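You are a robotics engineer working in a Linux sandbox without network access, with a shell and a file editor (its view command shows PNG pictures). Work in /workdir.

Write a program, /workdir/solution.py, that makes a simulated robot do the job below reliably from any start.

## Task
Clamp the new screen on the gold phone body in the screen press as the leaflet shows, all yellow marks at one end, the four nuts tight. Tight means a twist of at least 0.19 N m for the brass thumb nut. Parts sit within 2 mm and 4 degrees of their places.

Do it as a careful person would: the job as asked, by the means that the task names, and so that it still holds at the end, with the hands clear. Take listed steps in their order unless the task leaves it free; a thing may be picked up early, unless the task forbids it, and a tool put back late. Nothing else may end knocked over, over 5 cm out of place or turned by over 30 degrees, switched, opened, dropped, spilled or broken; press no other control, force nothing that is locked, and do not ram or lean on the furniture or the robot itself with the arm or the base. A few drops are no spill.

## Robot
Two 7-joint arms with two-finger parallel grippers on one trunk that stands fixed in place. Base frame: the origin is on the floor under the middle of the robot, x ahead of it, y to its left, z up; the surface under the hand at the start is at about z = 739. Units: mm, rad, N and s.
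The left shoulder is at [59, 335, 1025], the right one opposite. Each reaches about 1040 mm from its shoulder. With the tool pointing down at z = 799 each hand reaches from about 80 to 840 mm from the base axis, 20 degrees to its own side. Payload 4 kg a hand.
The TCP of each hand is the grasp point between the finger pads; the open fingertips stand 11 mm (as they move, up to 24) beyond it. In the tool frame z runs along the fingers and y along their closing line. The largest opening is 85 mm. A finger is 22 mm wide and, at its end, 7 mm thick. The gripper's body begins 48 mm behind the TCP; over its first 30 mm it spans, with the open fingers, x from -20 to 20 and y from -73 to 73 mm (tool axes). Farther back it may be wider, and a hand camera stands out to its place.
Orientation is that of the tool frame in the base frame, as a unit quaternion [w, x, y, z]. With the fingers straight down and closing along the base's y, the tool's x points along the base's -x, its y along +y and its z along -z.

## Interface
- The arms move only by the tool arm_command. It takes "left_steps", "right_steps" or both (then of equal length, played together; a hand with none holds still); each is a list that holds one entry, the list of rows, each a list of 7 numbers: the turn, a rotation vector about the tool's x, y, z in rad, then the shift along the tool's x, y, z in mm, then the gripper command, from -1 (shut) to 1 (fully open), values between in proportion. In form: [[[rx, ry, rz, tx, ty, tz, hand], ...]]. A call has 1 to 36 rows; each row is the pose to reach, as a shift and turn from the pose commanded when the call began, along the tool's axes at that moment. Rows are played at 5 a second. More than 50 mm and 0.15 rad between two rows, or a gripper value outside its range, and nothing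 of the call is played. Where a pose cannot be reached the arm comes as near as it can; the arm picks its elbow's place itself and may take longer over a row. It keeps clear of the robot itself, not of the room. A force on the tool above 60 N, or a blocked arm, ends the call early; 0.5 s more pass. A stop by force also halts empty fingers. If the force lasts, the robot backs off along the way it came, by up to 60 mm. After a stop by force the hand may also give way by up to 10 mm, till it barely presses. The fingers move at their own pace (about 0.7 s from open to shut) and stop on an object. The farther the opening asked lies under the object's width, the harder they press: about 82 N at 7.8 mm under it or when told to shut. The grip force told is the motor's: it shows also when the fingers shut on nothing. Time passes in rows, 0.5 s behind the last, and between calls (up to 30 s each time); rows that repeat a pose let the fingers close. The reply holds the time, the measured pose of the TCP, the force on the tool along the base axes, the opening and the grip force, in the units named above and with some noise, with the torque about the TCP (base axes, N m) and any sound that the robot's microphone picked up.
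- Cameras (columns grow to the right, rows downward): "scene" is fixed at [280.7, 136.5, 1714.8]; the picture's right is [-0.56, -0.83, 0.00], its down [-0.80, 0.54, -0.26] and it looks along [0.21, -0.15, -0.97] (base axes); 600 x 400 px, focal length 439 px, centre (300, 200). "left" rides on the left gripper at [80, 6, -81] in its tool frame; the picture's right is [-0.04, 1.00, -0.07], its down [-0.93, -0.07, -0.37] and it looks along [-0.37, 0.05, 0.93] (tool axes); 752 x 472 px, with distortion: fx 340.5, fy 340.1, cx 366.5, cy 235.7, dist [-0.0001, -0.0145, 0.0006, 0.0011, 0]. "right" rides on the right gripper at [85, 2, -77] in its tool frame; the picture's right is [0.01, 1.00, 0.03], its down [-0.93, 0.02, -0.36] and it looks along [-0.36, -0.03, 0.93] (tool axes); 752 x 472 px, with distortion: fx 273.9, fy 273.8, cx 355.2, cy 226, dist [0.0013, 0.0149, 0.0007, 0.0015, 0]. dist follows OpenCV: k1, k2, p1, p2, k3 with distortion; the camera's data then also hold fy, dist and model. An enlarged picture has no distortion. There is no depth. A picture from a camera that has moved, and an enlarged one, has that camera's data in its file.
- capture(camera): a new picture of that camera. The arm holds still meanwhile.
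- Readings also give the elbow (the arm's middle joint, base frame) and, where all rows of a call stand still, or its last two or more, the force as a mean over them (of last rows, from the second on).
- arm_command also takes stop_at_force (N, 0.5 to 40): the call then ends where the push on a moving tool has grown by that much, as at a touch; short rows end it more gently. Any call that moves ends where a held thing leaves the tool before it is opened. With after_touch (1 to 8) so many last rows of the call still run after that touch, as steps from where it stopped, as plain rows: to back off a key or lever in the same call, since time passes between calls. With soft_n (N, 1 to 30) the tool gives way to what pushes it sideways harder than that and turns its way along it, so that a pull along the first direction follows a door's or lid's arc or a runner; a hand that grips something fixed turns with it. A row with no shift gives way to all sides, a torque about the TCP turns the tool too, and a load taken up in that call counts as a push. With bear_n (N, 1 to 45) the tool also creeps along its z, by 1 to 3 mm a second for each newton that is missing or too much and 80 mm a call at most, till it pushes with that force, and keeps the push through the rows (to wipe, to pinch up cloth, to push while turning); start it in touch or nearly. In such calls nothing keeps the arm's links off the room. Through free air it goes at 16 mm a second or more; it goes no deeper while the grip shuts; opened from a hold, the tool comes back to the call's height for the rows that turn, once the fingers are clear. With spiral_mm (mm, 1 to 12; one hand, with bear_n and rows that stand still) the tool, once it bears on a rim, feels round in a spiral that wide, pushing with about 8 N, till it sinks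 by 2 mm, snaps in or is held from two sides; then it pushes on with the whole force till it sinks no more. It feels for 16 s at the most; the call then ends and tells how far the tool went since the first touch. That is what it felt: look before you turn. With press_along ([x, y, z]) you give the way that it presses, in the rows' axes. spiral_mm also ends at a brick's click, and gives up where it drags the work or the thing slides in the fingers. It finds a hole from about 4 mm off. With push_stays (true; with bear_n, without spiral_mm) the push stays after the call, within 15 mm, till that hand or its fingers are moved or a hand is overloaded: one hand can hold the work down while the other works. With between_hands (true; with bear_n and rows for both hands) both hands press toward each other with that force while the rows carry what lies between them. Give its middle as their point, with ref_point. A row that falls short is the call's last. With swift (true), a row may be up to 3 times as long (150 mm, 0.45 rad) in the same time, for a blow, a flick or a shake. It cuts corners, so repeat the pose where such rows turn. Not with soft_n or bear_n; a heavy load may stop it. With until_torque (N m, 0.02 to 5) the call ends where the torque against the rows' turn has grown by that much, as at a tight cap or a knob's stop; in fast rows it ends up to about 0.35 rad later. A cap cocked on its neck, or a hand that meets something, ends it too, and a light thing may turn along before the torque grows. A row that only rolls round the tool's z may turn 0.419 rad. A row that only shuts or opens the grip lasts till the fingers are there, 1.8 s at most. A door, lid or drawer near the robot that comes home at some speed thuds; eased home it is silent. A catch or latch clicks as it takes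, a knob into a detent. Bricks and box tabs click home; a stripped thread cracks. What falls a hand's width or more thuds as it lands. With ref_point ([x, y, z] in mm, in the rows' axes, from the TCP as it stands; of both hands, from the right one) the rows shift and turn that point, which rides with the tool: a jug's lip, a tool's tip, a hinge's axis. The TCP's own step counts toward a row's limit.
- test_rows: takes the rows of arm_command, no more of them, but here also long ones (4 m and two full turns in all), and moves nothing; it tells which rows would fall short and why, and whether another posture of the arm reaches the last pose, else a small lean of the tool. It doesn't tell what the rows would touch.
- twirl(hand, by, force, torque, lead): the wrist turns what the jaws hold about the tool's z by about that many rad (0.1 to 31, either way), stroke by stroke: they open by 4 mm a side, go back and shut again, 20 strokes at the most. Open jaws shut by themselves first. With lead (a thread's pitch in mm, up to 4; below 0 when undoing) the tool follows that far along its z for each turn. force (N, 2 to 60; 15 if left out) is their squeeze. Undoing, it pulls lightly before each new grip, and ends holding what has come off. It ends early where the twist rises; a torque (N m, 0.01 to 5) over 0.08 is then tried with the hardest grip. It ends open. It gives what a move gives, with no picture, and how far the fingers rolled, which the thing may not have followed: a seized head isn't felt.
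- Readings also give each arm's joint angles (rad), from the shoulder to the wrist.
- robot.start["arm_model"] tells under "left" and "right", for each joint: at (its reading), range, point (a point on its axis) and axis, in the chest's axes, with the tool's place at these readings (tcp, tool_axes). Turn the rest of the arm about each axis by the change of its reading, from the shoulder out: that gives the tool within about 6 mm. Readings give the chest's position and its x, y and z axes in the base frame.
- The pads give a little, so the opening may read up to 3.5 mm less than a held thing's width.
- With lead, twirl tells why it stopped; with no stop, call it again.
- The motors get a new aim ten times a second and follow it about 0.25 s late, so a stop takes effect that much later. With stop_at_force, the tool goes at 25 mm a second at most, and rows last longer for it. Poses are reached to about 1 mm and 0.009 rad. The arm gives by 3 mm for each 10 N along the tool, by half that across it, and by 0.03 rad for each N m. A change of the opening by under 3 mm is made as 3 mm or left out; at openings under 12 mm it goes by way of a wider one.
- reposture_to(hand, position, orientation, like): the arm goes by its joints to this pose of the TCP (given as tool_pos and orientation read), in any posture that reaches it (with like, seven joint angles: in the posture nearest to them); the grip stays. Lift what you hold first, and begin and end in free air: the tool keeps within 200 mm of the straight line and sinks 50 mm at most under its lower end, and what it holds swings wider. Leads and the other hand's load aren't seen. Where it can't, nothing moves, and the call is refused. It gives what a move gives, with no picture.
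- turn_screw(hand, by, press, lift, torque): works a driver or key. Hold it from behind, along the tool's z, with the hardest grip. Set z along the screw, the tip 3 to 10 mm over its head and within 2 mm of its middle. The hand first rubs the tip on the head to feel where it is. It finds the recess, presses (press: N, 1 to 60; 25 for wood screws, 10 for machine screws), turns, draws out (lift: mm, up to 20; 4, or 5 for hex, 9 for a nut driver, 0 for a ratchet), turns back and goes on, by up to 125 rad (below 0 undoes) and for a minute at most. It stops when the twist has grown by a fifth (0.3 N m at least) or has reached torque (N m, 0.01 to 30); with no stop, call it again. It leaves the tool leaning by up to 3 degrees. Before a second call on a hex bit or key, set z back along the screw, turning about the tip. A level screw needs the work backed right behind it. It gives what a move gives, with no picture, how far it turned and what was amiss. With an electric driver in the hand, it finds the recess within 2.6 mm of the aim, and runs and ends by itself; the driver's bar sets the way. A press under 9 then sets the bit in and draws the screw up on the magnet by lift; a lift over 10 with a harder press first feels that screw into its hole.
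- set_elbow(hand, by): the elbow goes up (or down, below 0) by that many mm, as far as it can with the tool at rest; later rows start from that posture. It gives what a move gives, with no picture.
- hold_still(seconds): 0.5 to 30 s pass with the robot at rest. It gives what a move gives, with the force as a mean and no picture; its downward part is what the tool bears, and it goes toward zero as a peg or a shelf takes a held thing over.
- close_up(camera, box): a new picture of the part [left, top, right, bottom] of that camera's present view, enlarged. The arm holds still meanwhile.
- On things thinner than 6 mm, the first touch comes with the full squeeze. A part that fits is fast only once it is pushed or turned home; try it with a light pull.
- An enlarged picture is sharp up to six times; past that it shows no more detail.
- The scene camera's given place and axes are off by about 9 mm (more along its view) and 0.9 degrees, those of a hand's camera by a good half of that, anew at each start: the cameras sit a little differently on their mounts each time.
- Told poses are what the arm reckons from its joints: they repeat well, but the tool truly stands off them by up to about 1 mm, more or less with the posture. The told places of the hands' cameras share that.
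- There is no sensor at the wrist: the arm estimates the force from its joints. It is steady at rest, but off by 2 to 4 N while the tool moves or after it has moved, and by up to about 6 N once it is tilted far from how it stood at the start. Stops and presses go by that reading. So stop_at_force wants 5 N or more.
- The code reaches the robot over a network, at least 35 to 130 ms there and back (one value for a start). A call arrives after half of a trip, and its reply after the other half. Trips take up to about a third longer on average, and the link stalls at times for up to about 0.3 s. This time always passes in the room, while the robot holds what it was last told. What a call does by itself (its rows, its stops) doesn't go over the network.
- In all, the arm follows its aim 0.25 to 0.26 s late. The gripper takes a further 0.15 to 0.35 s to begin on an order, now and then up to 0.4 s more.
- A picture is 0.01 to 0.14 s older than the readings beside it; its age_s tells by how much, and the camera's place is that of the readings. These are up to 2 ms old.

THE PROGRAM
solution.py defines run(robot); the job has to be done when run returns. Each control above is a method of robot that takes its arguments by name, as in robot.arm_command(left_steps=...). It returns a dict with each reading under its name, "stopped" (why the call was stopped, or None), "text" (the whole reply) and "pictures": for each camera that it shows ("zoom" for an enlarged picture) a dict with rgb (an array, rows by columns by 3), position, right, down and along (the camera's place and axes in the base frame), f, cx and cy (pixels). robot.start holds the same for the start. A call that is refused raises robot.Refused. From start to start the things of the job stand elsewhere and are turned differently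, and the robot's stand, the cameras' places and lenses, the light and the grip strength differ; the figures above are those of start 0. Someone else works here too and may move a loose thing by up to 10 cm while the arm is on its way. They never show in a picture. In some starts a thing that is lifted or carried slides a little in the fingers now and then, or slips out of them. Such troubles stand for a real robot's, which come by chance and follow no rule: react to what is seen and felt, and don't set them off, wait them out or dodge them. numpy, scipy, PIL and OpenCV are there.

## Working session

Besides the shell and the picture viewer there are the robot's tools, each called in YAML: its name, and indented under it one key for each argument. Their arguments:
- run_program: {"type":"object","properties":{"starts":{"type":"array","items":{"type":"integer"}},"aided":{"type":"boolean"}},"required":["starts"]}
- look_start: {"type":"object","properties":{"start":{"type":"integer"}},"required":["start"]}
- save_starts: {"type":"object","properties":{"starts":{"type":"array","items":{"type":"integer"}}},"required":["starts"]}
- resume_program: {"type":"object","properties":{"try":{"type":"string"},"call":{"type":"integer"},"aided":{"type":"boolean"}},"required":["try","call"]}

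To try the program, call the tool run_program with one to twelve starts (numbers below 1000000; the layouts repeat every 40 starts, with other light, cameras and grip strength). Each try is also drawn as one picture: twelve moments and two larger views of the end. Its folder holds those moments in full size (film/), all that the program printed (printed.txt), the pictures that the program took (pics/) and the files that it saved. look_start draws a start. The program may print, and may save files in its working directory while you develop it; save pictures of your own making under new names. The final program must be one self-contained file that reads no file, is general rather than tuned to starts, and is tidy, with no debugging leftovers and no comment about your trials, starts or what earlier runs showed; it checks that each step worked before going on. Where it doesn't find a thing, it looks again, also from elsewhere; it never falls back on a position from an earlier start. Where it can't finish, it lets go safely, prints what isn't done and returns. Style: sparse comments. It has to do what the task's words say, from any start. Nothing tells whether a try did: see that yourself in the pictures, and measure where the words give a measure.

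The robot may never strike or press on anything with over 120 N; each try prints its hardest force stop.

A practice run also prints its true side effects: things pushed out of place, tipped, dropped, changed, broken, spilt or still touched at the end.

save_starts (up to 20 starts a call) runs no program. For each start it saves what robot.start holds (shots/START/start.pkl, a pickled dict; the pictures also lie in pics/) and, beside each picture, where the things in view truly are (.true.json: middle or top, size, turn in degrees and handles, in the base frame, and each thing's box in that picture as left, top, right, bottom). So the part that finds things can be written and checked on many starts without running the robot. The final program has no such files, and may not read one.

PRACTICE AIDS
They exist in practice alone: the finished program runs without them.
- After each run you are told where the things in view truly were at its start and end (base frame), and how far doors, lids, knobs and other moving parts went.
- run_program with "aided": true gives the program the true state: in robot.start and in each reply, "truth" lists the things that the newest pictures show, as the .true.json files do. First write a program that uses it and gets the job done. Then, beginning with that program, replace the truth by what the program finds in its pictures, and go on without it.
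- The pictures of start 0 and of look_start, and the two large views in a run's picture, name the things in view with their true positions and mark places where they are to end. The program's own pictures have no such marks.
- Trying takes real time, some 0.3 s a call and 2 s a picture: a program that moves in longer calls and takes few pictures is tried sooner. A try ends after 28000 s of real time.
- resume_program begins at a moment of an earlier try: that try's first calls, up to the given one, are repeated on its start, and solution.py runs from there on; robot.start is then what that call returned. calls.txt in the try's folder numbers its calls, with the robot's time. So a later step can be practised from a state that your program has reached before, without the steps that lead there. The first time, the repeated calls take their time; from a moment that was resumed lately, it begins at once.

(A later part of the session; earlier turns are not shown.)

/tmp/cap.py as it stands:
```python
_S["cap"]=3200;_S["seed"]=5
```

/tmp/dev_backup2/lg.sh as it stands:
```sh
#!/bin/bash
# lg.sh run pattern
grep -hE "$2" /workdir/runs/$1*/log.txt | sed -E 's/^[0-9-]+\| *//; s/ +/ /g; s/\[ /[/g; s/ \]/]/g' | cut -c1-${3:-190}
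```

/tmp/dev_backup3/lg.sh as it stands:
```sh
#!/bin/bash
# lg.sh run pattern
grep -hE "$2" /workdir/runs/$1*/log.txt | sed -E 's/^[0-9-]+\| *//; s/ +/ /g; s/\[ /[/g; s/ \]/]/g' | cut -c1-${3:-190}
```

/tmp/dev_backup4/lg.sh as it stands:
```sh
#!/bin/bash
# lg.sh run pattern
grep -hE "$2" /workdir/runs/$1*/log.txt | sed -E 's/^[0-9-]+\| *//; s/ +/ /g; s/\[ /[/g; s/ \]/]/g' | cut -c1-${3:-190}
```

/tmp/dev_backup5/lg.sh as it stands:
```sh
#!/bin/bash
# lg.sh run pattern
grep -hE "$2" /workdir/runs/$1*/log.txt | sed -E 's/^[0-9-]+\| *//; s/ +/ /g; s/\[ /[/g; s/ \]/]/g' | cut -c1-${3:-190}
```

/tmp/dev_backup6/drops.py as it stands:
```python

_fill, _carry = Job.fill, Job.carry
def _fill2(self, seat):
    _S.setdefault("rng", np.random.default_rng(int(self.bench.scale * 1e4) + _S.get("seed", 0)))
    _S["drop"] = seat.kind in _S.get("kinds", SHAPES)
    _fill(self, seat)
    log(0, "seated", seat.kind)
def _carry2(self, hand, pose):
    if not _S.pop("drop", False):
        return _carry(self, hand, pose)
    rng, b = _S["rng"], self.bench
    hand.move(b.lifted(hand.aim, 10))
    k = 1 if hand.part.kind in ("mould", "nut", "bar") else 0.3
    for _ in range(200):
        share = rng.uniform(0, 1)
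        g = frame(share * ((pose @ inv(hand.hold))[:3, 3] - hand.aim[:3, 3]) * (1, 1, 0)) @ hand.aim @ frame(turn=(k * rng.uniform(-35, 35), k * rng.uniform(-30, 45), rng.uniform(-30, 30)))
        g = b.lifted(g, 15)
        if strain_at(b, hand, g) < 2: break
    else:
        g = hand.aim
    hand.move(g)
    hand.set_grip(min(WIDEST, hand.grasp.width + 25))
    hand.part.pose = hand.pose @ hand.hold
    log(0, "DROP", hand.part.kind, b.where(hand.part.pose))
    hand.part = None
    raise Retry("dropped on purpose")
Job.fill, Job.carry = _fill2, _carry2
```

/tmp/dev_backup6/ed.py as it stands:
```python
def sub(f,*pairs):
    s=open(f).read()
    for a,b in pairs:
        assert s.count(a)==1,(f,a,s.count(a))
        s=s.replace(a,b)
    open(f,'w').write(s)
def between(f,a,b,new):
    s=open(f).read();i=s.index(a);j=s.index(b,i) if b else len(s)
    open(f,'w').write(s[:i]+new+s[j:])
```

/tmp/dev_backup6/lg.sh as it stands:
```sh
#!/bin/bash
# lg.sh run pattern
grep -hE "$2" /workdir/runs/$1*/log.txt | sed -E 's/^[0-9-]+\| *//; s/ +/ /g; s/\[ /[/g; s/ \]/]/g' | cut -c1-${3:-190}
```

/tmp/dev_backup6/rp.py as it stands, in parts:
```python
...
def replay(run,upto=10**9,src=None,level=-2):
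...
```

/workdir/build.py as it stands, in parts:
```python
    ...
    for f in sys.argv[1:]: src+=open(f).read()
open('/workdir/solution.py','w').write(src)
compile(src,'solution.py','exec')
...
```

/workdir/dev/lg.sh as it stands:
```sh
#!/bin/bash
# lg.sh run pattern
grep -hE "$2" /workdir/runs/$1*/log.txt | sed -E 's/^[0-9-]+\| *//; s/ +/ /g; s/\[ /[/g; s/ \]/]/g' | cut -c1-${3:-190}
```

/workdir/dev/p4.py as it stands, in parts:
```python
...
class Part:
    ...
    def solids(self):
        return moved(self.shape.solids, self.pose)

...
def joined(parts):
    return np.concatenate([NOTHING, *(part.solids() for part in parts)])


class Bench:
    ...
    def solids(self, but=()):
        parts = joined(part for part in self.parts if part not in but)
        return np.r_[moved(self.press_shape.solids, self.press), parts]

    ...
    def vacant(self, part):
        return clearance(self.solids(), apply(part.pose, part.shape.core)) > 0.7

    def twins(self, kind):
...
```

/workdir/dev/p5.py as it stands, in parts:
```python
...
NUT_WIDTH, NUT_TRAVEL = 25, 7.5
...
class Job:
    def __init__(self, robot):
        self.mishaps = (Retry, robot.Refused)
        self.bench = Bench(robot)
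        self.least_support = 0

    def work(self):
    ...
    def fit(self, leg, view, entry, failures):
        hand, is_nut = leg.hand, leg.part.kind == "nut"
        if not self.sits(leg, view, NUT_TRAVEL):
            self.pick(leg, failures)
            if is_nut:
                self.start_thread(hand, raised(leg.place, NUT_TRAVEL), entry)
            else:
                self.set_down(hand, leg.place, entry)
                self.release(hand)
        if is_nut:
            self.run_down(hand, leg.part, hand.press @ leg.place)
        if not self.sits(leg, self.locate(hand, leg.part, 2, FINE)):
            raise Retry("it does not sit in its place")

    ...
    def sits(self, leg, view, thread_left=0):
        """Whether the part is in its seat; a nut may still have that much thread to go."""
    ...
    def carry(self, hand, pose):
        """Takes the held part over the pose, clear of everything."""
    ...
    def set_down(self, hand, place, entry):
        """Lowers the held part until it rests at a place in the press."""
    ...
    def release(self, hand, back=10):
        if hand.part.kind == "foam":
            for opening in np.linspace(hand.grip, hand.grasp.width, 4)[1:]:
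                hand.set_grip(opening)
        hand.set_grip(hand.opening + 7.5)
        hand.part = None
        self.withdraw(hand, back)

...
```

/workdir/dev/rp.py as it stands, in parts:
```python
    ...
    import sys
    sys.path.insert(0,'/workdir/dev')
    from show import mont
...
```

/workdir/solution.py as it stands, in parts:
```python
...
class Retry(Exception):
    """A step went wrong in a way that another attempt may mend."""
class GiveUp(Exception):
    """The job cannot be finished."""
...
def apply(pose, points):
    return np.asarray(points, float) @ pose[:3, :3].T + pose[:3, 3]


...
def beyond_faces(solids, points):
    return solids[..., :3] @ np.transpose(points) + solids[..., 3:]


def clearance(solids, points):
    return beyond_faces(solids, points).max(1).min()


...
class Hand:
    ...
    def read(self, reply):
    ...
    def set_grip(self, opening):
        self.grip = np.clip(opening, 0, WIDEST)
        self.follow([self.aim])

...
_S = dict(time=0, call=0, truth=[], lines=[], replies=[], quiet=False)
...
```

View /tmp/m.png

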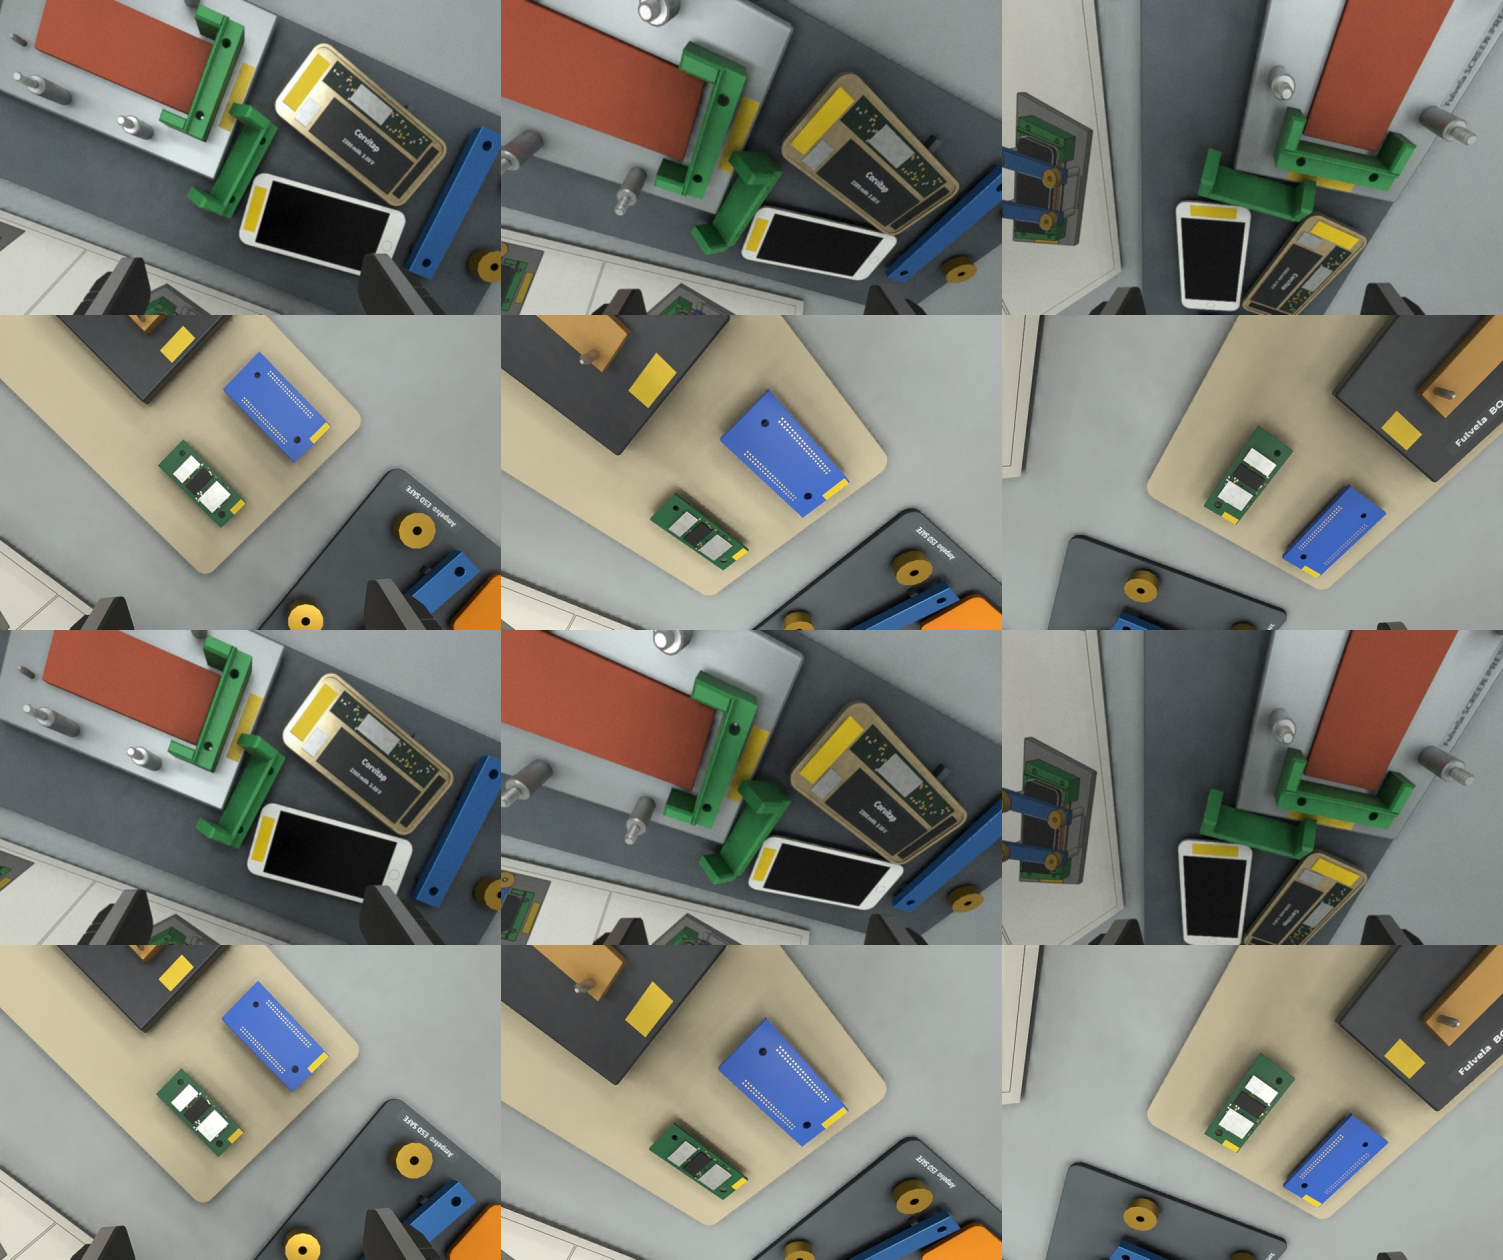

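```bash
cd /workdir && grep -h " try mould" runs/024_start6/log.txt | sed -E 's/ +/ /g' | awk '$2>70{print $(NF-2),$0}' | sort -rn | head -6 | cut -c1-150; echo; echo "non-vacant tries with the best merit, all runs:"; for d in runs/01[4-9]_* runs/02*; do grep -h " try .*False" $d/log.txt 2>/dev/null | sed -E 's/ +/ /g' | awk -v d=${d##*/} '{m=$(NF-2)*($(NF-1)>0.7?1:$(NF-1)/0.7); if(m>best[$5]){best[$5]=m;l[$5]=$2" "$11" "$12" "$13" "$14" "$15}} END{for(k in best) if(best[k]>0.55) print d,k,best[k],l[k]}'; done; dev/lg.sh 024_start15 'DROP (bar|foam)|RETRY (bar|foam)|plan (bar|foam).* (left|right)|pushed|inspect (bar|foam)|gripped bar|bunched' 170 | sed -E 's/inspect (\w+) \([^)]*\)/inspect \1/; s/ \| tilt[^|]*\|.*//; s/\[[^]]*\] tilt/tilt/'
```

```text
0.91 3| 77 166.5 try mould (-115.9 47.5 2.7 y-96.0 s54.0) (-114.3 46.1 6.1 y-95.3 s38.2) 0.91 1.00 False
0.91 3| 77 166.5 try mould (-113.7 43.6 5.0 y-90.0 s36.0) (-114.3 46.1 6.1 y-95.3 s38.2) 0.91 1.00 False
0.91 3| 77 166.5 try mould (-113.6 45.8 5.0 y-96.0 s36.0) (-114.3 46.1 6.1 y-95.3 s38.2) 0.91 1.00 False
0.91 3| 111 245.0 try mould (-115.3 47.2 2.7 y-96.0 s54.0) (-114.1 46.0 6.4 y-95.3 s38.3) 0.91 1.00 False
0.91 3| 111 245.0 try mould (-114.6 45.5 5.0 y-96.0 s36.0) (-114.1 46.0 6.4 y-95.3 s38.2) 0.91 1.00 False
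0.91 3| 111 245.0 try mould (-114.6 45.5 5.0 y-96.0 s36.0) (-114.1 46.0 6.4 y-95.3 s38.2) 0.91 1.00 False

non-vacant tries with the best merit, all runs:
015_start10 (-14.4 0.87 5148.0 -110.2 -18.9 y-106.6 s178.6) 0.87
015_start10 (-6.4 0.57 6231.3 -112.2 -8.6 y151.2 s8.1) 0.57
015_start10 (46.0 0.89 3850.3 -159.6 -18.6 y158.2 s179.1) 0.89
015_start10 (-6.5 0.82 5508.8 -112.9 -19.1 y26.0 s179.0) 0.82
015_start10 (-14.6 0.86 5562.8 -113.3 -19.2 y126.5 s178.9) 0.86
015_start10 (-94.0 0.59 6133.4 14.0 1.7 y-90.9 s94.2) 0.59
015_start10 (-41.3 0.95 6088.9 -44.8 50.3 y0.3 s0.8) 0.95
015_start10 (46.2 0.91 4075.2 -159.3 -19.1 y152.1 s179.4) 0.91
015_start10 (-6.6 0.76 5772.6 -113.1 -19.3 y-37.3 s178.9) 0.76
015_start10 (-94.1 0.57 5642.1 7.9 -4.2 y-86.0 s107.2) 0.57
015_start10 (35.2 0.88 3561.7 -159.5 -19.1 y0.8 s179.3) 0.88
015_start10 (-14.9 0.79 6111.2 -111.9 -19.2 y-124.0 s177.4) 0.79
015_start10 (-6.8 0.89 6111.2 -112.5 -19.6 y-107.0 s179.0) 0.89
015_start10 (-6.9 0.67 6231.3 -112.5 -8.6 y170.2 s5.3) 0.67
015_start10 (-88.7 0.67 5946.5 14.2 -3.1 y78.7 s70.7) 0.67
015_start10 (20.8 0.612571 4096.2 38.3 -3.1 y-138.6 s59.9) 0.64
015_start10 (-10.0 0.9 6111.2 -112.5 -19.6 y-58.0 s179.0) 0.90
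015_start10 (-10.1 0.86 6111.2 -112.3 -19.6 y-29.0 s179.0) 0.86
015_start10 (-10.2 0.89 6111.2 -112.5 -19.6 y40.3 s178.9) 0.89
015_start10 (-2.1 0.8 5068.4 -111.2 -19.6 y27.2 s178.4) 0.80
015_start10 (-10.3 0.82 6088.9 -113.2 -19.1 y125.0 s179.4) 0.82
015_start10 (-10.4 0.79 5508.8 -112.9 -19.1 y-59.7 s178.6) 0.79
015_start10 (-78.1 0.57 3583.7 11.7 -0.0 y91.9 s68.6) 0.57
015_start10 (-10.5 0.9 6111.2 -112.5 -19.6 y1.1 s179.0) 0.90
015_start10 (42.0 0.9 3505.7 -159.3 -19.1 y175.3 s180.0) 0.90
015_start10 (-2.5 0.82 6231.3 -112.5 -19.3 y8.1 s179.4) 0.82
015_start10 (42.1 0.89 3850.3 -159.6 -18.6 y109.7 s178.8) 0.89
015_start10 (-10.7 0.85 5562.8 -113.3 -19.1 y-92.6 s178.7) 0.85
015_start10 (42.2 0.59 3900.5 -157.3 -17.6 y152.1 s168.9) 0.59
015_start10 (-10.8 0.82 6088.9 -113.2 -19.1 y-167.5 s179.4) 0.82
015_start10 (-10.9 0.88 5148.0 -110.2 -18.9 y119.0 s178.9) 0.88
015_start10 (-78.6 0.909286 3923.1 -7.0 1.3 y90.0 s73.2) 0.95
015_start10 (-90.3 0.631714 3923.1 -10.6 -7.0 y-89.4 s88.7) 0.66
015_start10 (42.5 0.84 3561.7 -159.3 -19.1 y123.4 s179.3) 0.84
015_start10 (42.6 0.9 3505.7 -159.3 -19.2 y-112.5 s179.7) 0.90
015_start10 (42.7 0.89 3561.7 -159.7 -19.1 y111.7 s179.1) 0.89
015_start10 mould 0.61 78 (74.9 -24.1 -2.3 y138.7 s97.6)
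015_start10 (-15.0 0.83 6088.9 -113.2 -19.1 y72.3 s179.3) 0.83
015_start10 (-7.0 0.87 6111.2 -112.5 -19.6 y-67.3 s179.0) 0.87
015_start10 (-15.1 0.79 5100.7 -110.7 -19.4 y-153.9 s179.2) 0.79
015_start10 (-15.3 0.83 6088.9 -113.2 -19.1 y97.2 s179.3) 0.83
015_start10 (-7.2 0.75 5562.8 -113.7 -18.8 y61.0 s174.4) 0.75
015_start10 (-7.3 0.87 5508.8 -112.8 -19.0 y-21.6 s179.0) 0.87
015_start10 (-15.6 0.81 6025.5 -113.2 -19.3 y112.1 s179.3) 0.81
015_start10 (36.0 0.81 3749.8 -159.4 -19.1 y-106.1 s179.0) 0.81
015_start10 (-7.5 0.93 5306.7 -112.1 -18.9 y6.3 s179.3) 0.93
015_start10 (-7.6 0.72 6231.3 -112.5 -8.7 y-109.7 s7.1) 0.72
015_start10 (-95.0 0.62 6088.9 14.5 -4.3 y-89.1 s107.7) 0.62
015_start10 (36.1 0.87 3694.2 32.4 28.7 y3.9 s132.1) 0.87
015_start10 (-7.7 0.84 5859.8 -113.4 -19.8 y-1.4 s179.0) 0.84
015_start10 (-15.8 0.82 5010.2 -111.0 -19.2 y134.6 s179.2) 0.82
015_start10 (36.2 0.79 3900.5 -159.2 -19.0 y121.3 s178.0) 0.79
015_start10 (-80.1 0.58 4117.7 -11.6 3.5 y89.3 s57.4) 0.58
015_start10 (-7.8 0.89 5148.0 -110.2 -18.8 y171.1 s178.9) 0.89
015_start10 (36.3 0.89 4538.6 32.7 28.5 y14.1 s135.8) 0.89
015_start10 (-7.9 0.86 5562.8 -113.3 -19.1 y-74.3 s178.9) 0.86
015_start10 (-89.5 0.56 4117.7 10.1 -4.6 y-96.8 s91.7) 0.56
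015_start10 (36.4 0.94 4075.2 -159.3 -19.2 y-154.6 s179.4) 0.94
015_start10 (47.5 0.9 3505.7 -159.3 -19.1 y20.3 s179.8) 0.90
015_start10 (-95.4 0.56 5642.1 4.5 -7.8 y-98.3 s104.7) 0.56
015_start10 (36.5 0.93 4075.2 -159.2 -19.1 y178.3 s179.1) 0.93
015_start10 (0.4 0.82 6231.3 -112.5 -19.3 y41.2 s178.9) 0.82
015_start10 (36.6 0.72 3749.8 -159.4 -19.2 y88.6 s178.3) 0.72
015_start10 (53.6 0.723286 4538.6 33.8 6.7 y163.8 s35.1) 0.83
015_start10 (36.7 0.89 4538.6 32.7 28.5 y13.8 s135.9) 0.89
015_start10 (0.6 0.82 6231.3 -112.5 -19.3 y62.3 s178.9) 0.82
015_start10 (-11.1 0.87 5859.8 -113.4 -19.8 y79.8 s179.3) 0.87
015_start10 (-3.1 0.92 5306.7 -112.1 -18.9 y-97.0 s179.2) 0.92
015_start10 (-11.2 0.81 5100.7 -110.8 -19.5 y123.2 s179.7) 0.81
015_start10 (-3.2 0.65 5508.8 -112.9 -19.0 y79.9 s179.2) 0.65
015_start10 (-11.3 0.83 6088.9 -113.2 -19.1 y-140.6 s179.5) 0.83
015_start10 (43.0 0.88 3561.7 -159.7 -19.1 y-18.4 s178.8) 0.88
015_start10 (-11.6 0.84 5068.4 -111.1 -19.5 y116.9 s179.3) 0.84
015_start10 (-3.6 0.9 6111.2 -112.5 -19.6 y-110.0 s179.2) 0.90
015_start10 (-11.7 0.58 6025.5 -113.2 -6.0 y31.3 s14.8) 0.58
015_start10 (-11.8 0.84 6088.9 -113.2 -19.1 y-66.4 s179.4) 0.84
015_start10 (-11.9 0.85 6111.2 -112.3 -19.5 y-67.0 s178.6) 0.85
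015_start10 (-3.9 0.73 5508.8 -112.8 -9.2 y87.9 s1.7) 0.73
015_start10 (-32.9 0.58 6088.9 -47.0 17.9 y177.2 s95.1) 0.58
015_start10 (32.5 0.81 3749.8 -159.5 -19.1 y-51.5 s179.1) 0.81
015_start10 (32.6 0.82 3900.5 -159.5 -18.9 y-89.9 s179.4) 0.82
015_start10 (43.7 0.93 4075.2 -159.1 -19.1 y-177.0 s178.8) 0.93
015_start10 (-79.9 0.73 3583.7 -11.0 -0.7 y90.4 s66.8) 0.73
015_start10 (-16.0 0.86 5946.5 -113.2 -19.2 y64.0 s179.2) 0.86
015_start10 (-8.0 0.92 5306.7 -112.1 -18.9 y-24.0 s179.2) 0.92
015_start10 (-91.7 0.56 6133.4 -2.8 1.4 y-90.6 s96.7) 0.56
015_start10 (-8.1 0.83 5068.4 -111.1 -19.6 y-50.0 s179.0) 0.83
015_start10 (32.9 0.82 3749.8 -159.5 -19.0 y-103.7 s179.2) 0.82
015_start10 (-8.2 0.84 6231.3 -112.5 -19.3 y-8.6 s179.6) 0.84
015_start10 (-16.3 0.81 5068.4 -111.2 -19.6 y77.1 s179.0) 0.81
015_start10 (-8.3 0.81 5010.2 -111.0 -19.2 y-40.2 s179.1) 0.81
015_start10 (-8.4 0.86 5859.8 -113.4 -19.8 y-101.1 s179.3) 0.86
015_start10 (-16.6 0.83 6088.9 -113.2 -19.1 y107.0 s179.4) 0.83
015_start10 (37.0 0.89 4293.2 36.7 31.3 y18.4 s108.7) 0.89
015_start10 (-8.5 0.89 6111.2 -112.5 -19.6 y-149.2 s179.1) 0.89
015_start10 (-16.7 0.81 5100.7 -110.7 -19.4 y-73.4 s179.5) 0.81
015_start10 (-8.6 0.84 6231.3 -112.5 -19.3 y-9.0 s179.3) 0.84
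015_start10 (-81.0 0.6 5772.6 14.9 -3.6 y93.1 s70.0) 0.60
015_start10 (-8.7 0.85 5946.5 -113.4 -19.4 y-20.0 s178.5) 0.85
015_start10 (-8.8 0.58 6231.3 -112.8 -5.2 y-85.7 s31.7) 0.58
015_start10 (-96.2 0.59 6088.9 14.8 -4.8 y-89.4 s106.8) 0.59
015_start10 (-16.9 0.88 5148.0 -110.1 -18.8 y-43.6 s178.6) 0.88
015_start10 (-81.2 0.6 5772.6 4.9 -1.2 y85.8 s70.0) 0.60
015_start10 (-8.9 0.81 5068.4 -111.1 -19.6 y-47.3 s179.0) 0.81
015_start10 (37.6 0.87 4538.6 32.7 28.5 y4.3 s135.9) 0.87
015_start10 (-12.0 0.87 5859.8 -113.4 -19.8 y-165.3 s179.4) 0.87
015_start10 (37.9 0.88 3505.7 -159.3 -19.2 y-19.0 s179.7) 0.88
015_start10 (-12.1 0.84 6088.9 -113.2 -19.0 y100.3 s179.4) 0.84
015_start10 (-4.1 0.81 6231.3 -112.5 -19.3 y-45.5 s179.5) 0.81
015_start10 (-12.2 0.88 5148.0 -110.2 -18.9 y-139.1 s178.7) 0.88
015_start10 (-12.3 0.61 5148.0 -109.9 -8.1 y85.7 s5.8) 0.61
015_start10 (-12.4 0.75 5642.1 -113.3 -19.9 y114.7 s179.2) 0.75
015_start10 (-4.3 0.91 5306.7 -112.1 -18.9 y-162.9 s179.2) 0.91
015_start10 (44.0 0.95 4075.2 -159.4 -19.1 y98.1 s179.7) 0.95
015_start10 (-4.5 0.9 5306.7 -112.1 -19.0 y-125.4 s179.3) 0.90
015_start10 (-12.6 0.86 5859.8 -113.4 -19.8 y-79.6 s179.2) 0.86
015_start10 (33.0 0.81 3900.5 -159.3 -19.0 y-120.7 s179.1) 0.81
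015_start10 (44.1 0.9 3505.7 -159.3 -19.1 y50.4 s179.4) 0.90
015_start10 (-92.0 0.679571 5508.8 -5.2 -7.8 y-89.5 s84.6) 0.71
015_start10 (-12.7 0.88 5148.0 -110.2 -18.9 y161.5 s178.8) 0.88
015_start10 (33.1 0.85 3694.2 32.5 28.6 y-3.1 s132.2) 0.85
015_start10 (-12.8 0.6 6088.9 -113.2 -5.7 y14.8 s14.6) 0.60
015_start10 (-12.9 0.86 5946.5 -113.2 -19.2 y40.6 s179.2) 0.86
015_start10 (33.3 0.88 4538.6 32.7 28.5 y16.2 s135.8) 0.88
015_start10 (33.4 0.8 3749.8 -159.5 -19.1 y77.9 s179.5) 0.80
015_start10 (33.5 0.84 3900.5 -159.5 -18.9 y-11.8 s179.7) 0.84
015_start10 screen 0.64 187 (-87.6 18.3 13.3 y-42.4 s23.3)
015_start10 (-9.0 0.75 5642.1 -113.3 -19.9 y96.3 s179.1) 0.75
015_start10 (-9.1 0.86 6111.2 -112.3 -19.5 y43.9 s179.4) 0.86
015_start10 (-17.2 0.88 5148.0 -110.1 -18.9 y-40.6 s178.7) 0.88
015_start10 (-92.8 0.59 5859.8 15.3 -4.3 y-90.1 s111.3) 0.59
015_start10 (-9.2 0.84 5946.5 -113.2 -19.3 y-155.7 s179.3) 0.84
015_start10 (-17.5 0.85 5562.8 -113.3 -19.1 y138.9 s178.9) 0.85
015_start10 (-9.4 0.84 5946.5 -113.3 -19.3 y-84.0 s179.2) 0.84
015_start10 (-17.6 0.82 5100.7 -110.8 -19.5 y-177.8 s179.6) 0.82
015_start10 (-9.5 0.76 6111.2 -112.1 -9.1 y-2.2 s3.7) 0.76
015_start10 (38.0 0.94 4075.2 -159.3 -19.1 y177.3 s179.9) 0.94
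015_start10 (-9.6 0.87 5859.8 -113.4 -19.8 y28.1 s179.2) 0.87
015_start10 (-82.0 0.57 4117.7 -11.8 6.8 y-180.0 s12.1) 0.57
015_start10 (38.1 0.8 3749.8 -159.1 -19.2 y-159.2 s178.5) 0.80
015_start10 (40.0 0.92 4096.2 36.7 30.6 y24.9 s117.8) 0.92
015_start10 (-0.5 0.88 5347.9 -112.3 -19.1 y-158.5 s179.0) 0.88
015_start10 (40.1 0.65 4240.9 -159.3 -7.6 y-19.9 s6.3) 0.65
015_start10 (38.2 0.84 3694.2 32.5 28.6 y21.7 s132.4) 0.84
015_start10 (-9.8 0.83 6088.9 -113.2 -19.1 y-144.1 s179.5) 0.83
015_start10 (40.2 0.93 4075.2 -159.2 -19.1 y-177.7 s179.1) 0.93
015_start10 (-97.3 0.62 5946.5 14.1 -3.7 y-90.7 s110.0) 0.62
015_start10 (-9.9 0.86 5859.8 -113.4 -19.9 y-129.5 s179.3) 0.86
015_start10 (-0.7 0.86 5347.9 -112.3 -19.2 y-142.1 s178.9) 0.86
015_start10 (38.4 0.85 3850.3 -159.6 -18.6 y16.5 s178.7) 0.85
015_start10 (40.3 0.9 3561.7 -159.7 -19.1 y45.7 s178.8) 0.90
015_start10 (40.4 0.83 4240.9 -159.1 -8.2 y2.3 s1.9) 0.83
015_start10 (38.5 0.84 3694.2 32.5 28.6 y1.8 s132.3) 0.84
015_start10 (-0.9 0.81 6231.3 -112.5 -19.3 y7.7 s179.4) 0.81
015_start10 (-76.7 0.58 5176.5 9.6 6.9 y90.1 s98.8) 0.58
015_start10 (38.6 0.9 3505.7 -159.3 -19.2 y-27.6 s179.7) 0.90
015_start10 (40.6 0.93 4075.2 -159.1 -19.1 y178.1 s179.0) 0.93
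015_start10 (38.7 0.91 3505.7 -159.3 -19.2 y49.8 s179.9) 0.91
015_start10 (40.7 0.71 3850.3 -159.5 -8.5 y-96.3 s3.1) 0.71
015_start10 (-76.9 0.59 3923.1 9.5 4.5 y91.7 s91.8) 0.59
015_start10 (38.8 0.94 4075.2 -159.4 -19.2 y50.2 s179.8) 0.94
015_start10 (40.8 0.88 3505.7 -159.4 -19.2 y7.0 s179.5) 0.88
015_start10 (-13.1 0.86 5562.8 -113.3 -19.1 y-130.5 s178.9) 0.86
015_start10 (40.9 0.92 4096.2 36.8 30.7 y5.3 s118.4) 0.92
015_start10 (-5.0 0.82 5068.4 -111.2 -19.6 y24.9 s178.7) 0.82
015_start10 (-5.1 0.75 5508.8 -112.8 -19.0 y26.1 s179.0) 0.75
015_start10 (-5.2 0.88 6111.2 -112.5 -19.6 y-85.0 s179.0) 0.88
015_start10 (-5.4 0.78 6231.3 -112.6 -19.0 y93.1 s175.9) 0.78
015_start10 (-13.5 0.82 6088.9 -113.2 -19.1 y165.4 s179.3) 0.82
015_start10 plate 0.66 289 (-123.6 -30.9 8.6 y178.6 s13.5)
015_start10 (45.0 0.9 3505.7 -159.3 -19.1 y172.6 s179.9) 0.90
015_start10 (-5.5 0.87 6111.2 -112.6 -19.6 y-38.1 s178.7) 0.87
015_start10 (-13.6 0.88 5148.0 -110.2 -18.9 y-108.4 s178.7) 0.88
015_start10 foam 0.9 254 (3.0 1.1 15.2 y1.3 s11.8)
015_start10 (-5.6 0.84 5508.8 -112.9 -19.0 y52.4 s179.3) 0.84
015_start10 (-87.2 0.63 3583.7 -2.0 -8.7 y-88.6 s95.3) 0.63
015_start10 (34.2 0.88 4293.2 36.6 31.3 y20.3 s108.7) 0.88
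015_start10 (-87.3 0.57 5176.5 -11.0 8.7 y-83.7 s79.1) 0.57
015_start10 (-5.8 0.89 6111.2 -112.5 -19.6 y-48.7 s179.0) 0.89
015_start10 (-13.9 0.85 5946.5 -113.3 -19.3 y113.0 s179.2) 0.85
015_start10 (-5.9 0.84 5010.2 -110.9 -19.1 y28.9 s178.7) 0.84
015_start10 (34.4 0.8 3749.8 -159.5 -19.0 y-61.2 s178.8) 0.80
015_start10 (45.6 0.91 3505.7 -159.3 -19.1 y11.9 s179.7) 0.91
015_start10 (34.6 0.91 4538.6 32.7 28.5 y2.6 s135.8) 0.91
015_start10 (39.0 0.82 3900.5 -159.5 -18.9 y-134.5 s179.5) 0.82
015_start10 (41.0 0.81 3900.5 -159.4 -18.9 y-65.4 s179.3) 0.81
015_start10 (39.1 0.89 3505.7 -159.3 -19.2 y65.1 s179.8) 0.89
015_start10 (39.2 0.89 3850.3 -159.6 -18.6 y-92.0 s178.6) 0.89
015_start10 (41.1 0.9 3505.7 -159.3 -19.2 y61.2 s179.7) 0.90
015_start10 (41.2 0.95 4075.2 -159.3 -19.1 y-117.5 s179.9) 0.95
015_start10 (39.3 0.94 4075.2 -159.2 -19.1 y174.3 s179.2) 0.94
015_start10 (39.4 0.79 3749.8 -159.4 -19.1 y-175.7 s179.2) 0.79
015_start10 (41.3 0.89 3505.7 -159.3 -19.2 y62.1 s179.7) 0.89
015_start10 (-77.6 0.57 5642.1 -14.5 7.5 y91.4 s99.4) 0.57
015_start10 (41.4 0.82 3900.5 -159.5 -18.9 y-147.9 s179.6) 0.82
015_start10 (39.5 0.91 3561.7 -159.6 -19.2 y48.0 s179.2) 0.91
015_start10 (39.6 0.9 3505.7 -159.3 -19.2 y164.8 s179.7) 0.90
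015_start10 (-98.6 0.57 5946.5 14.0 -4.1 y-82.6 s106.6) 0.57
015_start10 (39.7 0.94 4075.2 -159.2 -19.1 y-105.4 s179.4) 0.94
015_start10 (41.7 0.8 3749.8 -159.6 -19.1 y40.7 s179.0) 0.80
015_start10 (30.7 0.58 4096.2 30.7 21.0 y-73.7 s7.2) 0.58
015_start10 (39.9 0.92 4096.2 36.7 30.6 y29.4 s117.8) 0.92
015_start10 (41.9 0.8 3900.5 -159.1 -19.0 y-162.6 s178.4) 0.80
015_start10 (-83.9 0.59 3583.7 -11.4 2.3 y-74.4 s30.2) 0.59
015_start10 (-14.2 0.85 5562.8 -113.3 -19.1 y112.8 s178.8) 0.85
015_start4 (112.4 0.8 3115.7 79.4 -12.8 y116.6 s179.0) 0.80
015_start4 (106.7 0.81 3115.7 79.3 -12.9 y50.8 s179.4) 0.81
015_start4 (106.9 0.84 3115.7 79.5 -13.1 y-50.8 s179.5) 0.84
015_start4 mould 0.64 92 (28.1 46.2 16.2 y-20.3 s96.6)
015_start4 (107.0 0.57 3115.7 79.3 0.0 y-61.0 s15.6) 0.57
015_start4 (113.0 0.83 3115.7 79.4 -12.9 y163.1 s179.5) 0.83
015_start4 (113.2 0.77 2939.3 79.5 -12.5 y-47.6 s179.6) 0.77
015_start4 (107.5 0.84 3115.7 79.4 -12.9 y32.0 s179.5) 0.84
015_start4 (107.6 0.83 3115.7 79.4 -12.9 y117.2 s179.4) 0.83
015_start4 (108.2 0.68 3115.7 79.7 -2.8 y125.6 s3.5) 0.68
015_start4 (108.5 0.83 3115.7 79.4 -12.9 y-38.4 s179.4) 0.83
015_start4 (108.7 0.74 3115.7 79.4 -3.0 y72.5 s1.1) 0.74
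015_start4 (114.7 0.81 3115.7 79.4 -12.9 y24.4 s179.1) 0.81
015_start4 (108.9 0.81 3115.7 79.4 -12.8 y95.2 s179.2) 0.81
015_start4 (110.0 0.77 2939.3 79.4 -12.6 y0.3 s179.3) 0.77
015_start4 (110.5 0.6 3115.7 79.2 0.0 y-46.3 s14.9) 0.60
015_start4 (110.6 0.76 2939.3 79.4 -12.6 y-33.3 s179.2) 0.76
015_start4 (110.9 0.64 2939.3 79.1 0.1 y9.0 s14.8) 0.64
015_start4 (109.1 0.72 3115.7 79.4 -12.9 y87.3 s179.5) 0.72
015_start4 (109.4 0.78 3115.7 79.3 -12.8 y86.8 s179.0) 0.78
015_start4 foam 0.81 185 (145.9 -14.8 -1.5 y172.8 s5.2)
015_start4 (105.1 0.83 3115.7 79.4 -13.1 y-30.4 s179.3) 0.83
015_start4 (111.2 0.56 3115.7 79.4 -0.2 y-88.6 s14.5) 0.56
015_start4 (111.5 0.59 2939.3 79.3 -1.0 y-41.2 s11.0) 0.59
015_start4 nut 0.98 910 (40.7 -52.8 50.2 y5.2 s1.1)
015_start4 (101.2 0.8 3115.7 79.4 -13.0 y-68.2 s178.9) 0.80
015_start4 (-98.9 0.56 2396.9 -35.7 -10.3 y-29.3 s79.4) 0.56
020_start14 plate 0.88 146 (-3.2 3.4 16.2 y179.5 s15.1)
020_start7 screen 0.64 123 (-8.0 5.9 19.5 y-12.4 s2.0)
020_start9 plate 0.81 172 (7.8 -11.4 6.3 y3.6 s23.0)
022_start10 plate 0.6 146 (-68.1 -10.9 17.9 y23.0 s27.2)
022_start4 plate 0.8 181 (-4.7 2.8 8.3 y1.0 s15.3)
023_start10 bar 0.61 246 (87.6 1.0 5.8 y88.9 s2.3)
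023_start4 bar 0.69 239 (86.5 -38.6 5.9 y90.0 s14.3)
024_start12 nut 0.56 498 (-84.8 -11.5 -6.9 y-97.8 s94.2)
024_start12 plate 0.64 413 (29.0 11.9 12.5 y169.7 s18.3)
024_start12 foam 0.84 220 (29.7 -9.8 23.7 y3.9 s6.2)
024_start15 mould 0.62 93 (10.9 9.8 17.6 y97.3 s56.8)
024_start15 foam 0.9 322 (106.4 31.7 -1.0 y-173.6 s26.5)
024_start3 screen 0.63 156 (-131.0 44.8 5.7 y-11.7 s17.7)
024_start3 nut 0.612571 654 (-81.0 13.3 -8.0 y80.8 s81.9)
024_start3 plate 0.59 304 (-73.9 -25.9 16.0 y152.8 s39.5)
024_start3 foam 0.83 189 (128.8 -17.0 1.2 y23.9 s7.2)
024_start6 mould 0.91 77 (-114.3 46.1 6.1 y-95.3 s38.2)
170 386.6 plan foam ways_to_seat 4.0 right w 54/64 tilt -0 lean 0 roll 102
179 408.3 bunched 20.5 [-0.6 -0.3 5.6] T[1.1 -4.2 -4.9] yaw -95.0/-95 tilt 9
183 414.3 DROP foam (116.6 -14.6 78.6 y20.9 s5.3)
183 414.3 RETRY foam dropped on purpose
189 423.3 inspect foam 3 0.64 (123.1 -6.7 -1.6 y20.2 s28.1) T[4.3 1. -14.6] yaw -77.0/-75 tilt 10
189 423.3 plan foam ways_to_seat 7.8 right w 54/64 tilt -19 lean -11 roll 231
198 461.5 bunched 21.3 [-1. -1.1 3.9] T[-6.7 -0.4 -17.8] yaw -78.0/-75 tilt 16
202 466.6 RETRY foam it slipped out of the fingers
208 474.2 inspect foam 3 0.60
242 535.0 inspect foam 3 0.68 (118.5 7.5 0.8 y21.5 s29.9) T[7.9 0.4 -14.1] yaw -79.0/-74 tilt 16
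242 535.0 plan foam ways_to_seat 6.8 right w 54/64 tilt -20 lean -13 roll 227
250 567.7 bunched 20.5 [-0.8 -1.1 3.1] T[-7. -2.3 -16.3] yaw -81.0/-73 tilt 19
254 573.1 RETRY foam it slipped out of the fingers
260 580.8 inspect foam 3 0.60
294 640.4 inspect foam 3 0.77 (110.6 22.1 -5.1 y19.1 s40.1) T[9.3 3.4 -20.8] yaw -81.0/-76 tilt 16
294 640.4 plan foam ways_to_seat 15.6 right w 54/64 tilt -9 lean -16 roll 250
302 673.7 bunched 20.5 [0.6 -0.1 4.5] T[-7.7 1.4 -19.5] yaw -87.0/-75 tilt 8
307 683.3 RETRY foam it slipped out of the fingers
313 692.8 inspect foam 3 0.69 (80.4 52.7 38.0 y88.9 s58.8) T[27.7 33. 23.] yaw -88.0/-6 tilt 11
313 692.8 plan foam ways_to_tip 21.3 right w 26/36 tilt -0 lean 0 roll 295
316 713.4 RETRY foam it is not where it was
322 721.4 inspect foam 3 0.75 (103.0 27.9 22.9 y8.2 s9.2) T[0.7 10.9 6.8] yaw -88.0/-87 tilt 11
322 721.4 plan foam ways_to_seat 2.5 right w 54/64 tilt -3 lean -9 roll 278
330 757.5 bunched 20.5 [-1.7 -3.8 4.7] T[-11.2 7.4 4.9] yaw -90.0/-87 tilt 11
334 762.0 RETRY foam it slipped out of the fingers
340 770.0 inspect foam 3 0.60
374 834.7 inspect foam 3 0.78 (111.0 47.1 17.4 y7.8 s10.6) T[0.8 -0.4 -1.7] yaw -87.0/-87 tilt 7
374 834.7 plan foam ways_to_seat 2.7 right w 54/64 tilt -11 lean 1 roll 268
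382 872.3 bunched 20.5 [0.7 -0.1 0.] T[0. -2.3 -0.2] yaw -87.0/-87 tilt 3
423 954.8 plan bar ways_to_seat 4.5 right w 19/29 tilt 0 lean -0 roll 181
427 963.5 gripped bar 18.8 18.9 [-0.2 -0.8 2.1] [-0.25 -0.05 0.29]
431 970.1 DROP bar (191.9 12.5 96.1 y61.2 s24.9)
431 970.1 RETRY bar dropped on purpose
437 980.4 inspect bar 3 0.96 (180.0 17.2 -4.5 y81.3 s0.7) T[1.2 -1.3 -0.3] yaw -103.0/-13 tilt 0
437 980.4 plan bar ways_to_seat 3.4 right w 19/29 tilt 0 lean -1 roll 199
441 992.4 gripped bar 18.8 18.9 [0.6 -0.8 1.7] [0.29 -0.54 -0.45]
451 1004.5 plan bar ways_to_seat 6.7 left w 19/29 tilt 7 lean -0 roll 190
456 1016.9 gripped bar 18.8 18.9 [-0.6 1.6 0.9] [-0.09 -0.19 -0.01]
460 1024.1 DROP bar (-126.6 19.2 107.6 y62.5 s52.0)
460 1024.1 RETRY bar dropped on purpose
467 1036.7 inspect bar 3 0.97 (-136.7 31.8 -1.5 y48.1 s26.2) T[-0.3 0.6 -0.] yaw -136.0/-47 tilt 27
467 1036.7 plan bar ways_to_tip 14.3 left w 20/29 tilt -0 lean -0 roll 158
473 1055.0 gripped bar 19.9 0.0 [0.2 1.4 1.] [1.27 -0.04 3.76]
474 1056.2 RETRY bar the fingers did not get hold
481 1068.0 inspect bar 3 0.91 (-129.0 29.2 -4.9 y45.4 s1.9) T[0.4 0.1 0.1] yaw -139.0/-49 tilt 0
481 1068.0 plan bar ways_to_seat 5.7 left w 19/29 tilt 7 lean -2 roll 155
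485 1080.6 gripped bar 18.8 14.9 [-0.5 1.6 0.7] [1.16 0.01 5.56]
486 1081.7 RETRY bar the fingers did not get hold
493 1093.3 inspect bar 3 0.89 (-130.1 31.8 -5.1 y42.5 s1.4) T[0. 0. 0.] yaw -142.0/-52 tilt 0
493 1093.3 plan bar ways_to_seat 6.2 left w 19/29 tilt 7 lean -2 roll 151
497 1126.6 gripped bar 18.8 18.4 [-0.8 3.2 6.9] [1.65 0.85 5.16]
498 1127.7 RETRY bar it slipped out of the fingers
505 1139.3 inspect bar 3 0.88 (-131.3 33.6 -5.1 y39.7 s1.3) T[-0.1 -0. 0.] yaw -145.0/-55 tilt 0
505 1139.3 plan bar ways_to_seat 6.6 left w 19/29 tilt 7 lean -1 roll 148
509 1172.0 gripped bar 18.8 14.0 [-1.8 4.1 7.1] [1.37 1.36 5.94]
510 1173.6 RETRY bar the fingers did not get hold
517 1185.0 inspect bar 3 0.85 (-133.6 36.1 -5.0 y40.2 s1.5) T[0.6 0.1 0.1] yaw -144.0/-55 tilt 0
517 1185.0 plan bar ways_to_seat 7.1 left w 19/29 tilt 7 lean -2 roll 147
521 1219.7 gripped bar 18.8 18.9 [-3.2 3.6 4.5] [-0.53 0.24 -0.32]
```

```bash
cd /workdir && python - <<'EOF'
import sys; sys.path.insert(0,'dev')
from ed import sub,between
sub('dev/p4.py',
 ('''        return clearance(self.solids(), apply(part.pose, part.shape.core)) > 0.7
''','''        """Whether there is room for the part; in falling it may have knocked loose ones aside a little."""
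        core = apply(part.pose, part.shape.core)
        loose = [each for each in self.parts if not each.seat and each.kind != part.kind]
        overlap = (beyond_faces(joined(loose), core).max(1) < 0.7).any(0).mean()
        return clearance(self.solids(loose), core) > 0.7 and overlap < 0.35
'''))
sub('dev/p5.py',
 ('''        self.least_support = 0
''','''        self.least_support, self.under_way = 0, False
'''),
 ('''        hand, is_nut = leg.hand, leg.part.kind == "nut"
        if not self.sits(leg, view, NUT_TRAVEL):
''','''        """Seats the part; one that has fallen into its seat is taken up again and set down by hand."""
        hand, is_nut = leg.hand, leg.part.kind == "nut"
        fallen, self.under_way = self.under_way, False
        if fallen or not self.sits(leg, view, NUT_TRAVEL):
'''),
 ('''                self.set_down(hand, leg.place, entry)
                self.release(hand)
''','''                self.under_way = True
                self.set_down(hand, leg.place, entry)
                self.under_way = False
                self.release(hand)
'''))
EOF
python build.py; cat > /tmp/v.py <<'EOF'
import sys;sys.path.insert(0,'/workdir/dev')
from rp import *
src=open('/workdir/solution.py').read()+open('/tmp/cap.py').read()+open('/workdir/dev/drops.py').read();open('/tmp/s2.py','w').write(src)
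G,job,fits=replay('024_start6',77,'/tmp/s2.py')
print('\n'.join(l[:170] for l in G['_S']['lines'][-6:] if l[0]!='3'))
EOF
python /tmp/v.py
cat > dev/above.py <<'EOF'

_fill, _set_down = Job.fill, Job.set_down
def _fill2(self, seat):
    if seat.kind == "nut":
        raise GiveUp("test over")
    _S["above"] = True
    _fill(self, seat)
def _set_down2(self, hand, place, entry):
    if not _S.pop("above", None):
        return _set_down(self, hand, place, entry)
    self.carry(hand, hand.press @ place)
    hand.set_grip(hand.grasp.width + 15)
    hand.part = None
    raise Retry("dropped over the seat for the test")
Job.fill, Job.set_down = _fill2, _set_down2
EOF
python build.py dev/above.py
```

```text
1736 lines
Trying the mould again: dropped on purpose
Trying the mould again: dropped on purpose
1|  77  166.5 inspect mould (-120.7 42.6 86.3 y-63.4 s93.1) 3 0.91 (-114.3 46.1 6.1 y-95.3 s38.2) T[0.5 0.2 0. ] yaw 89.0/179 tilt 38
1|  77  166.5 plan mould ways_to_seat 7.6 left w 77/83 [-0.   16.25  1.85] tilt -38 lean 0 roll 229 | tilt -0 lean -0 roll 128 | (70.6 0.0 20.2 y90.0 s0.0)
1751 lines
```

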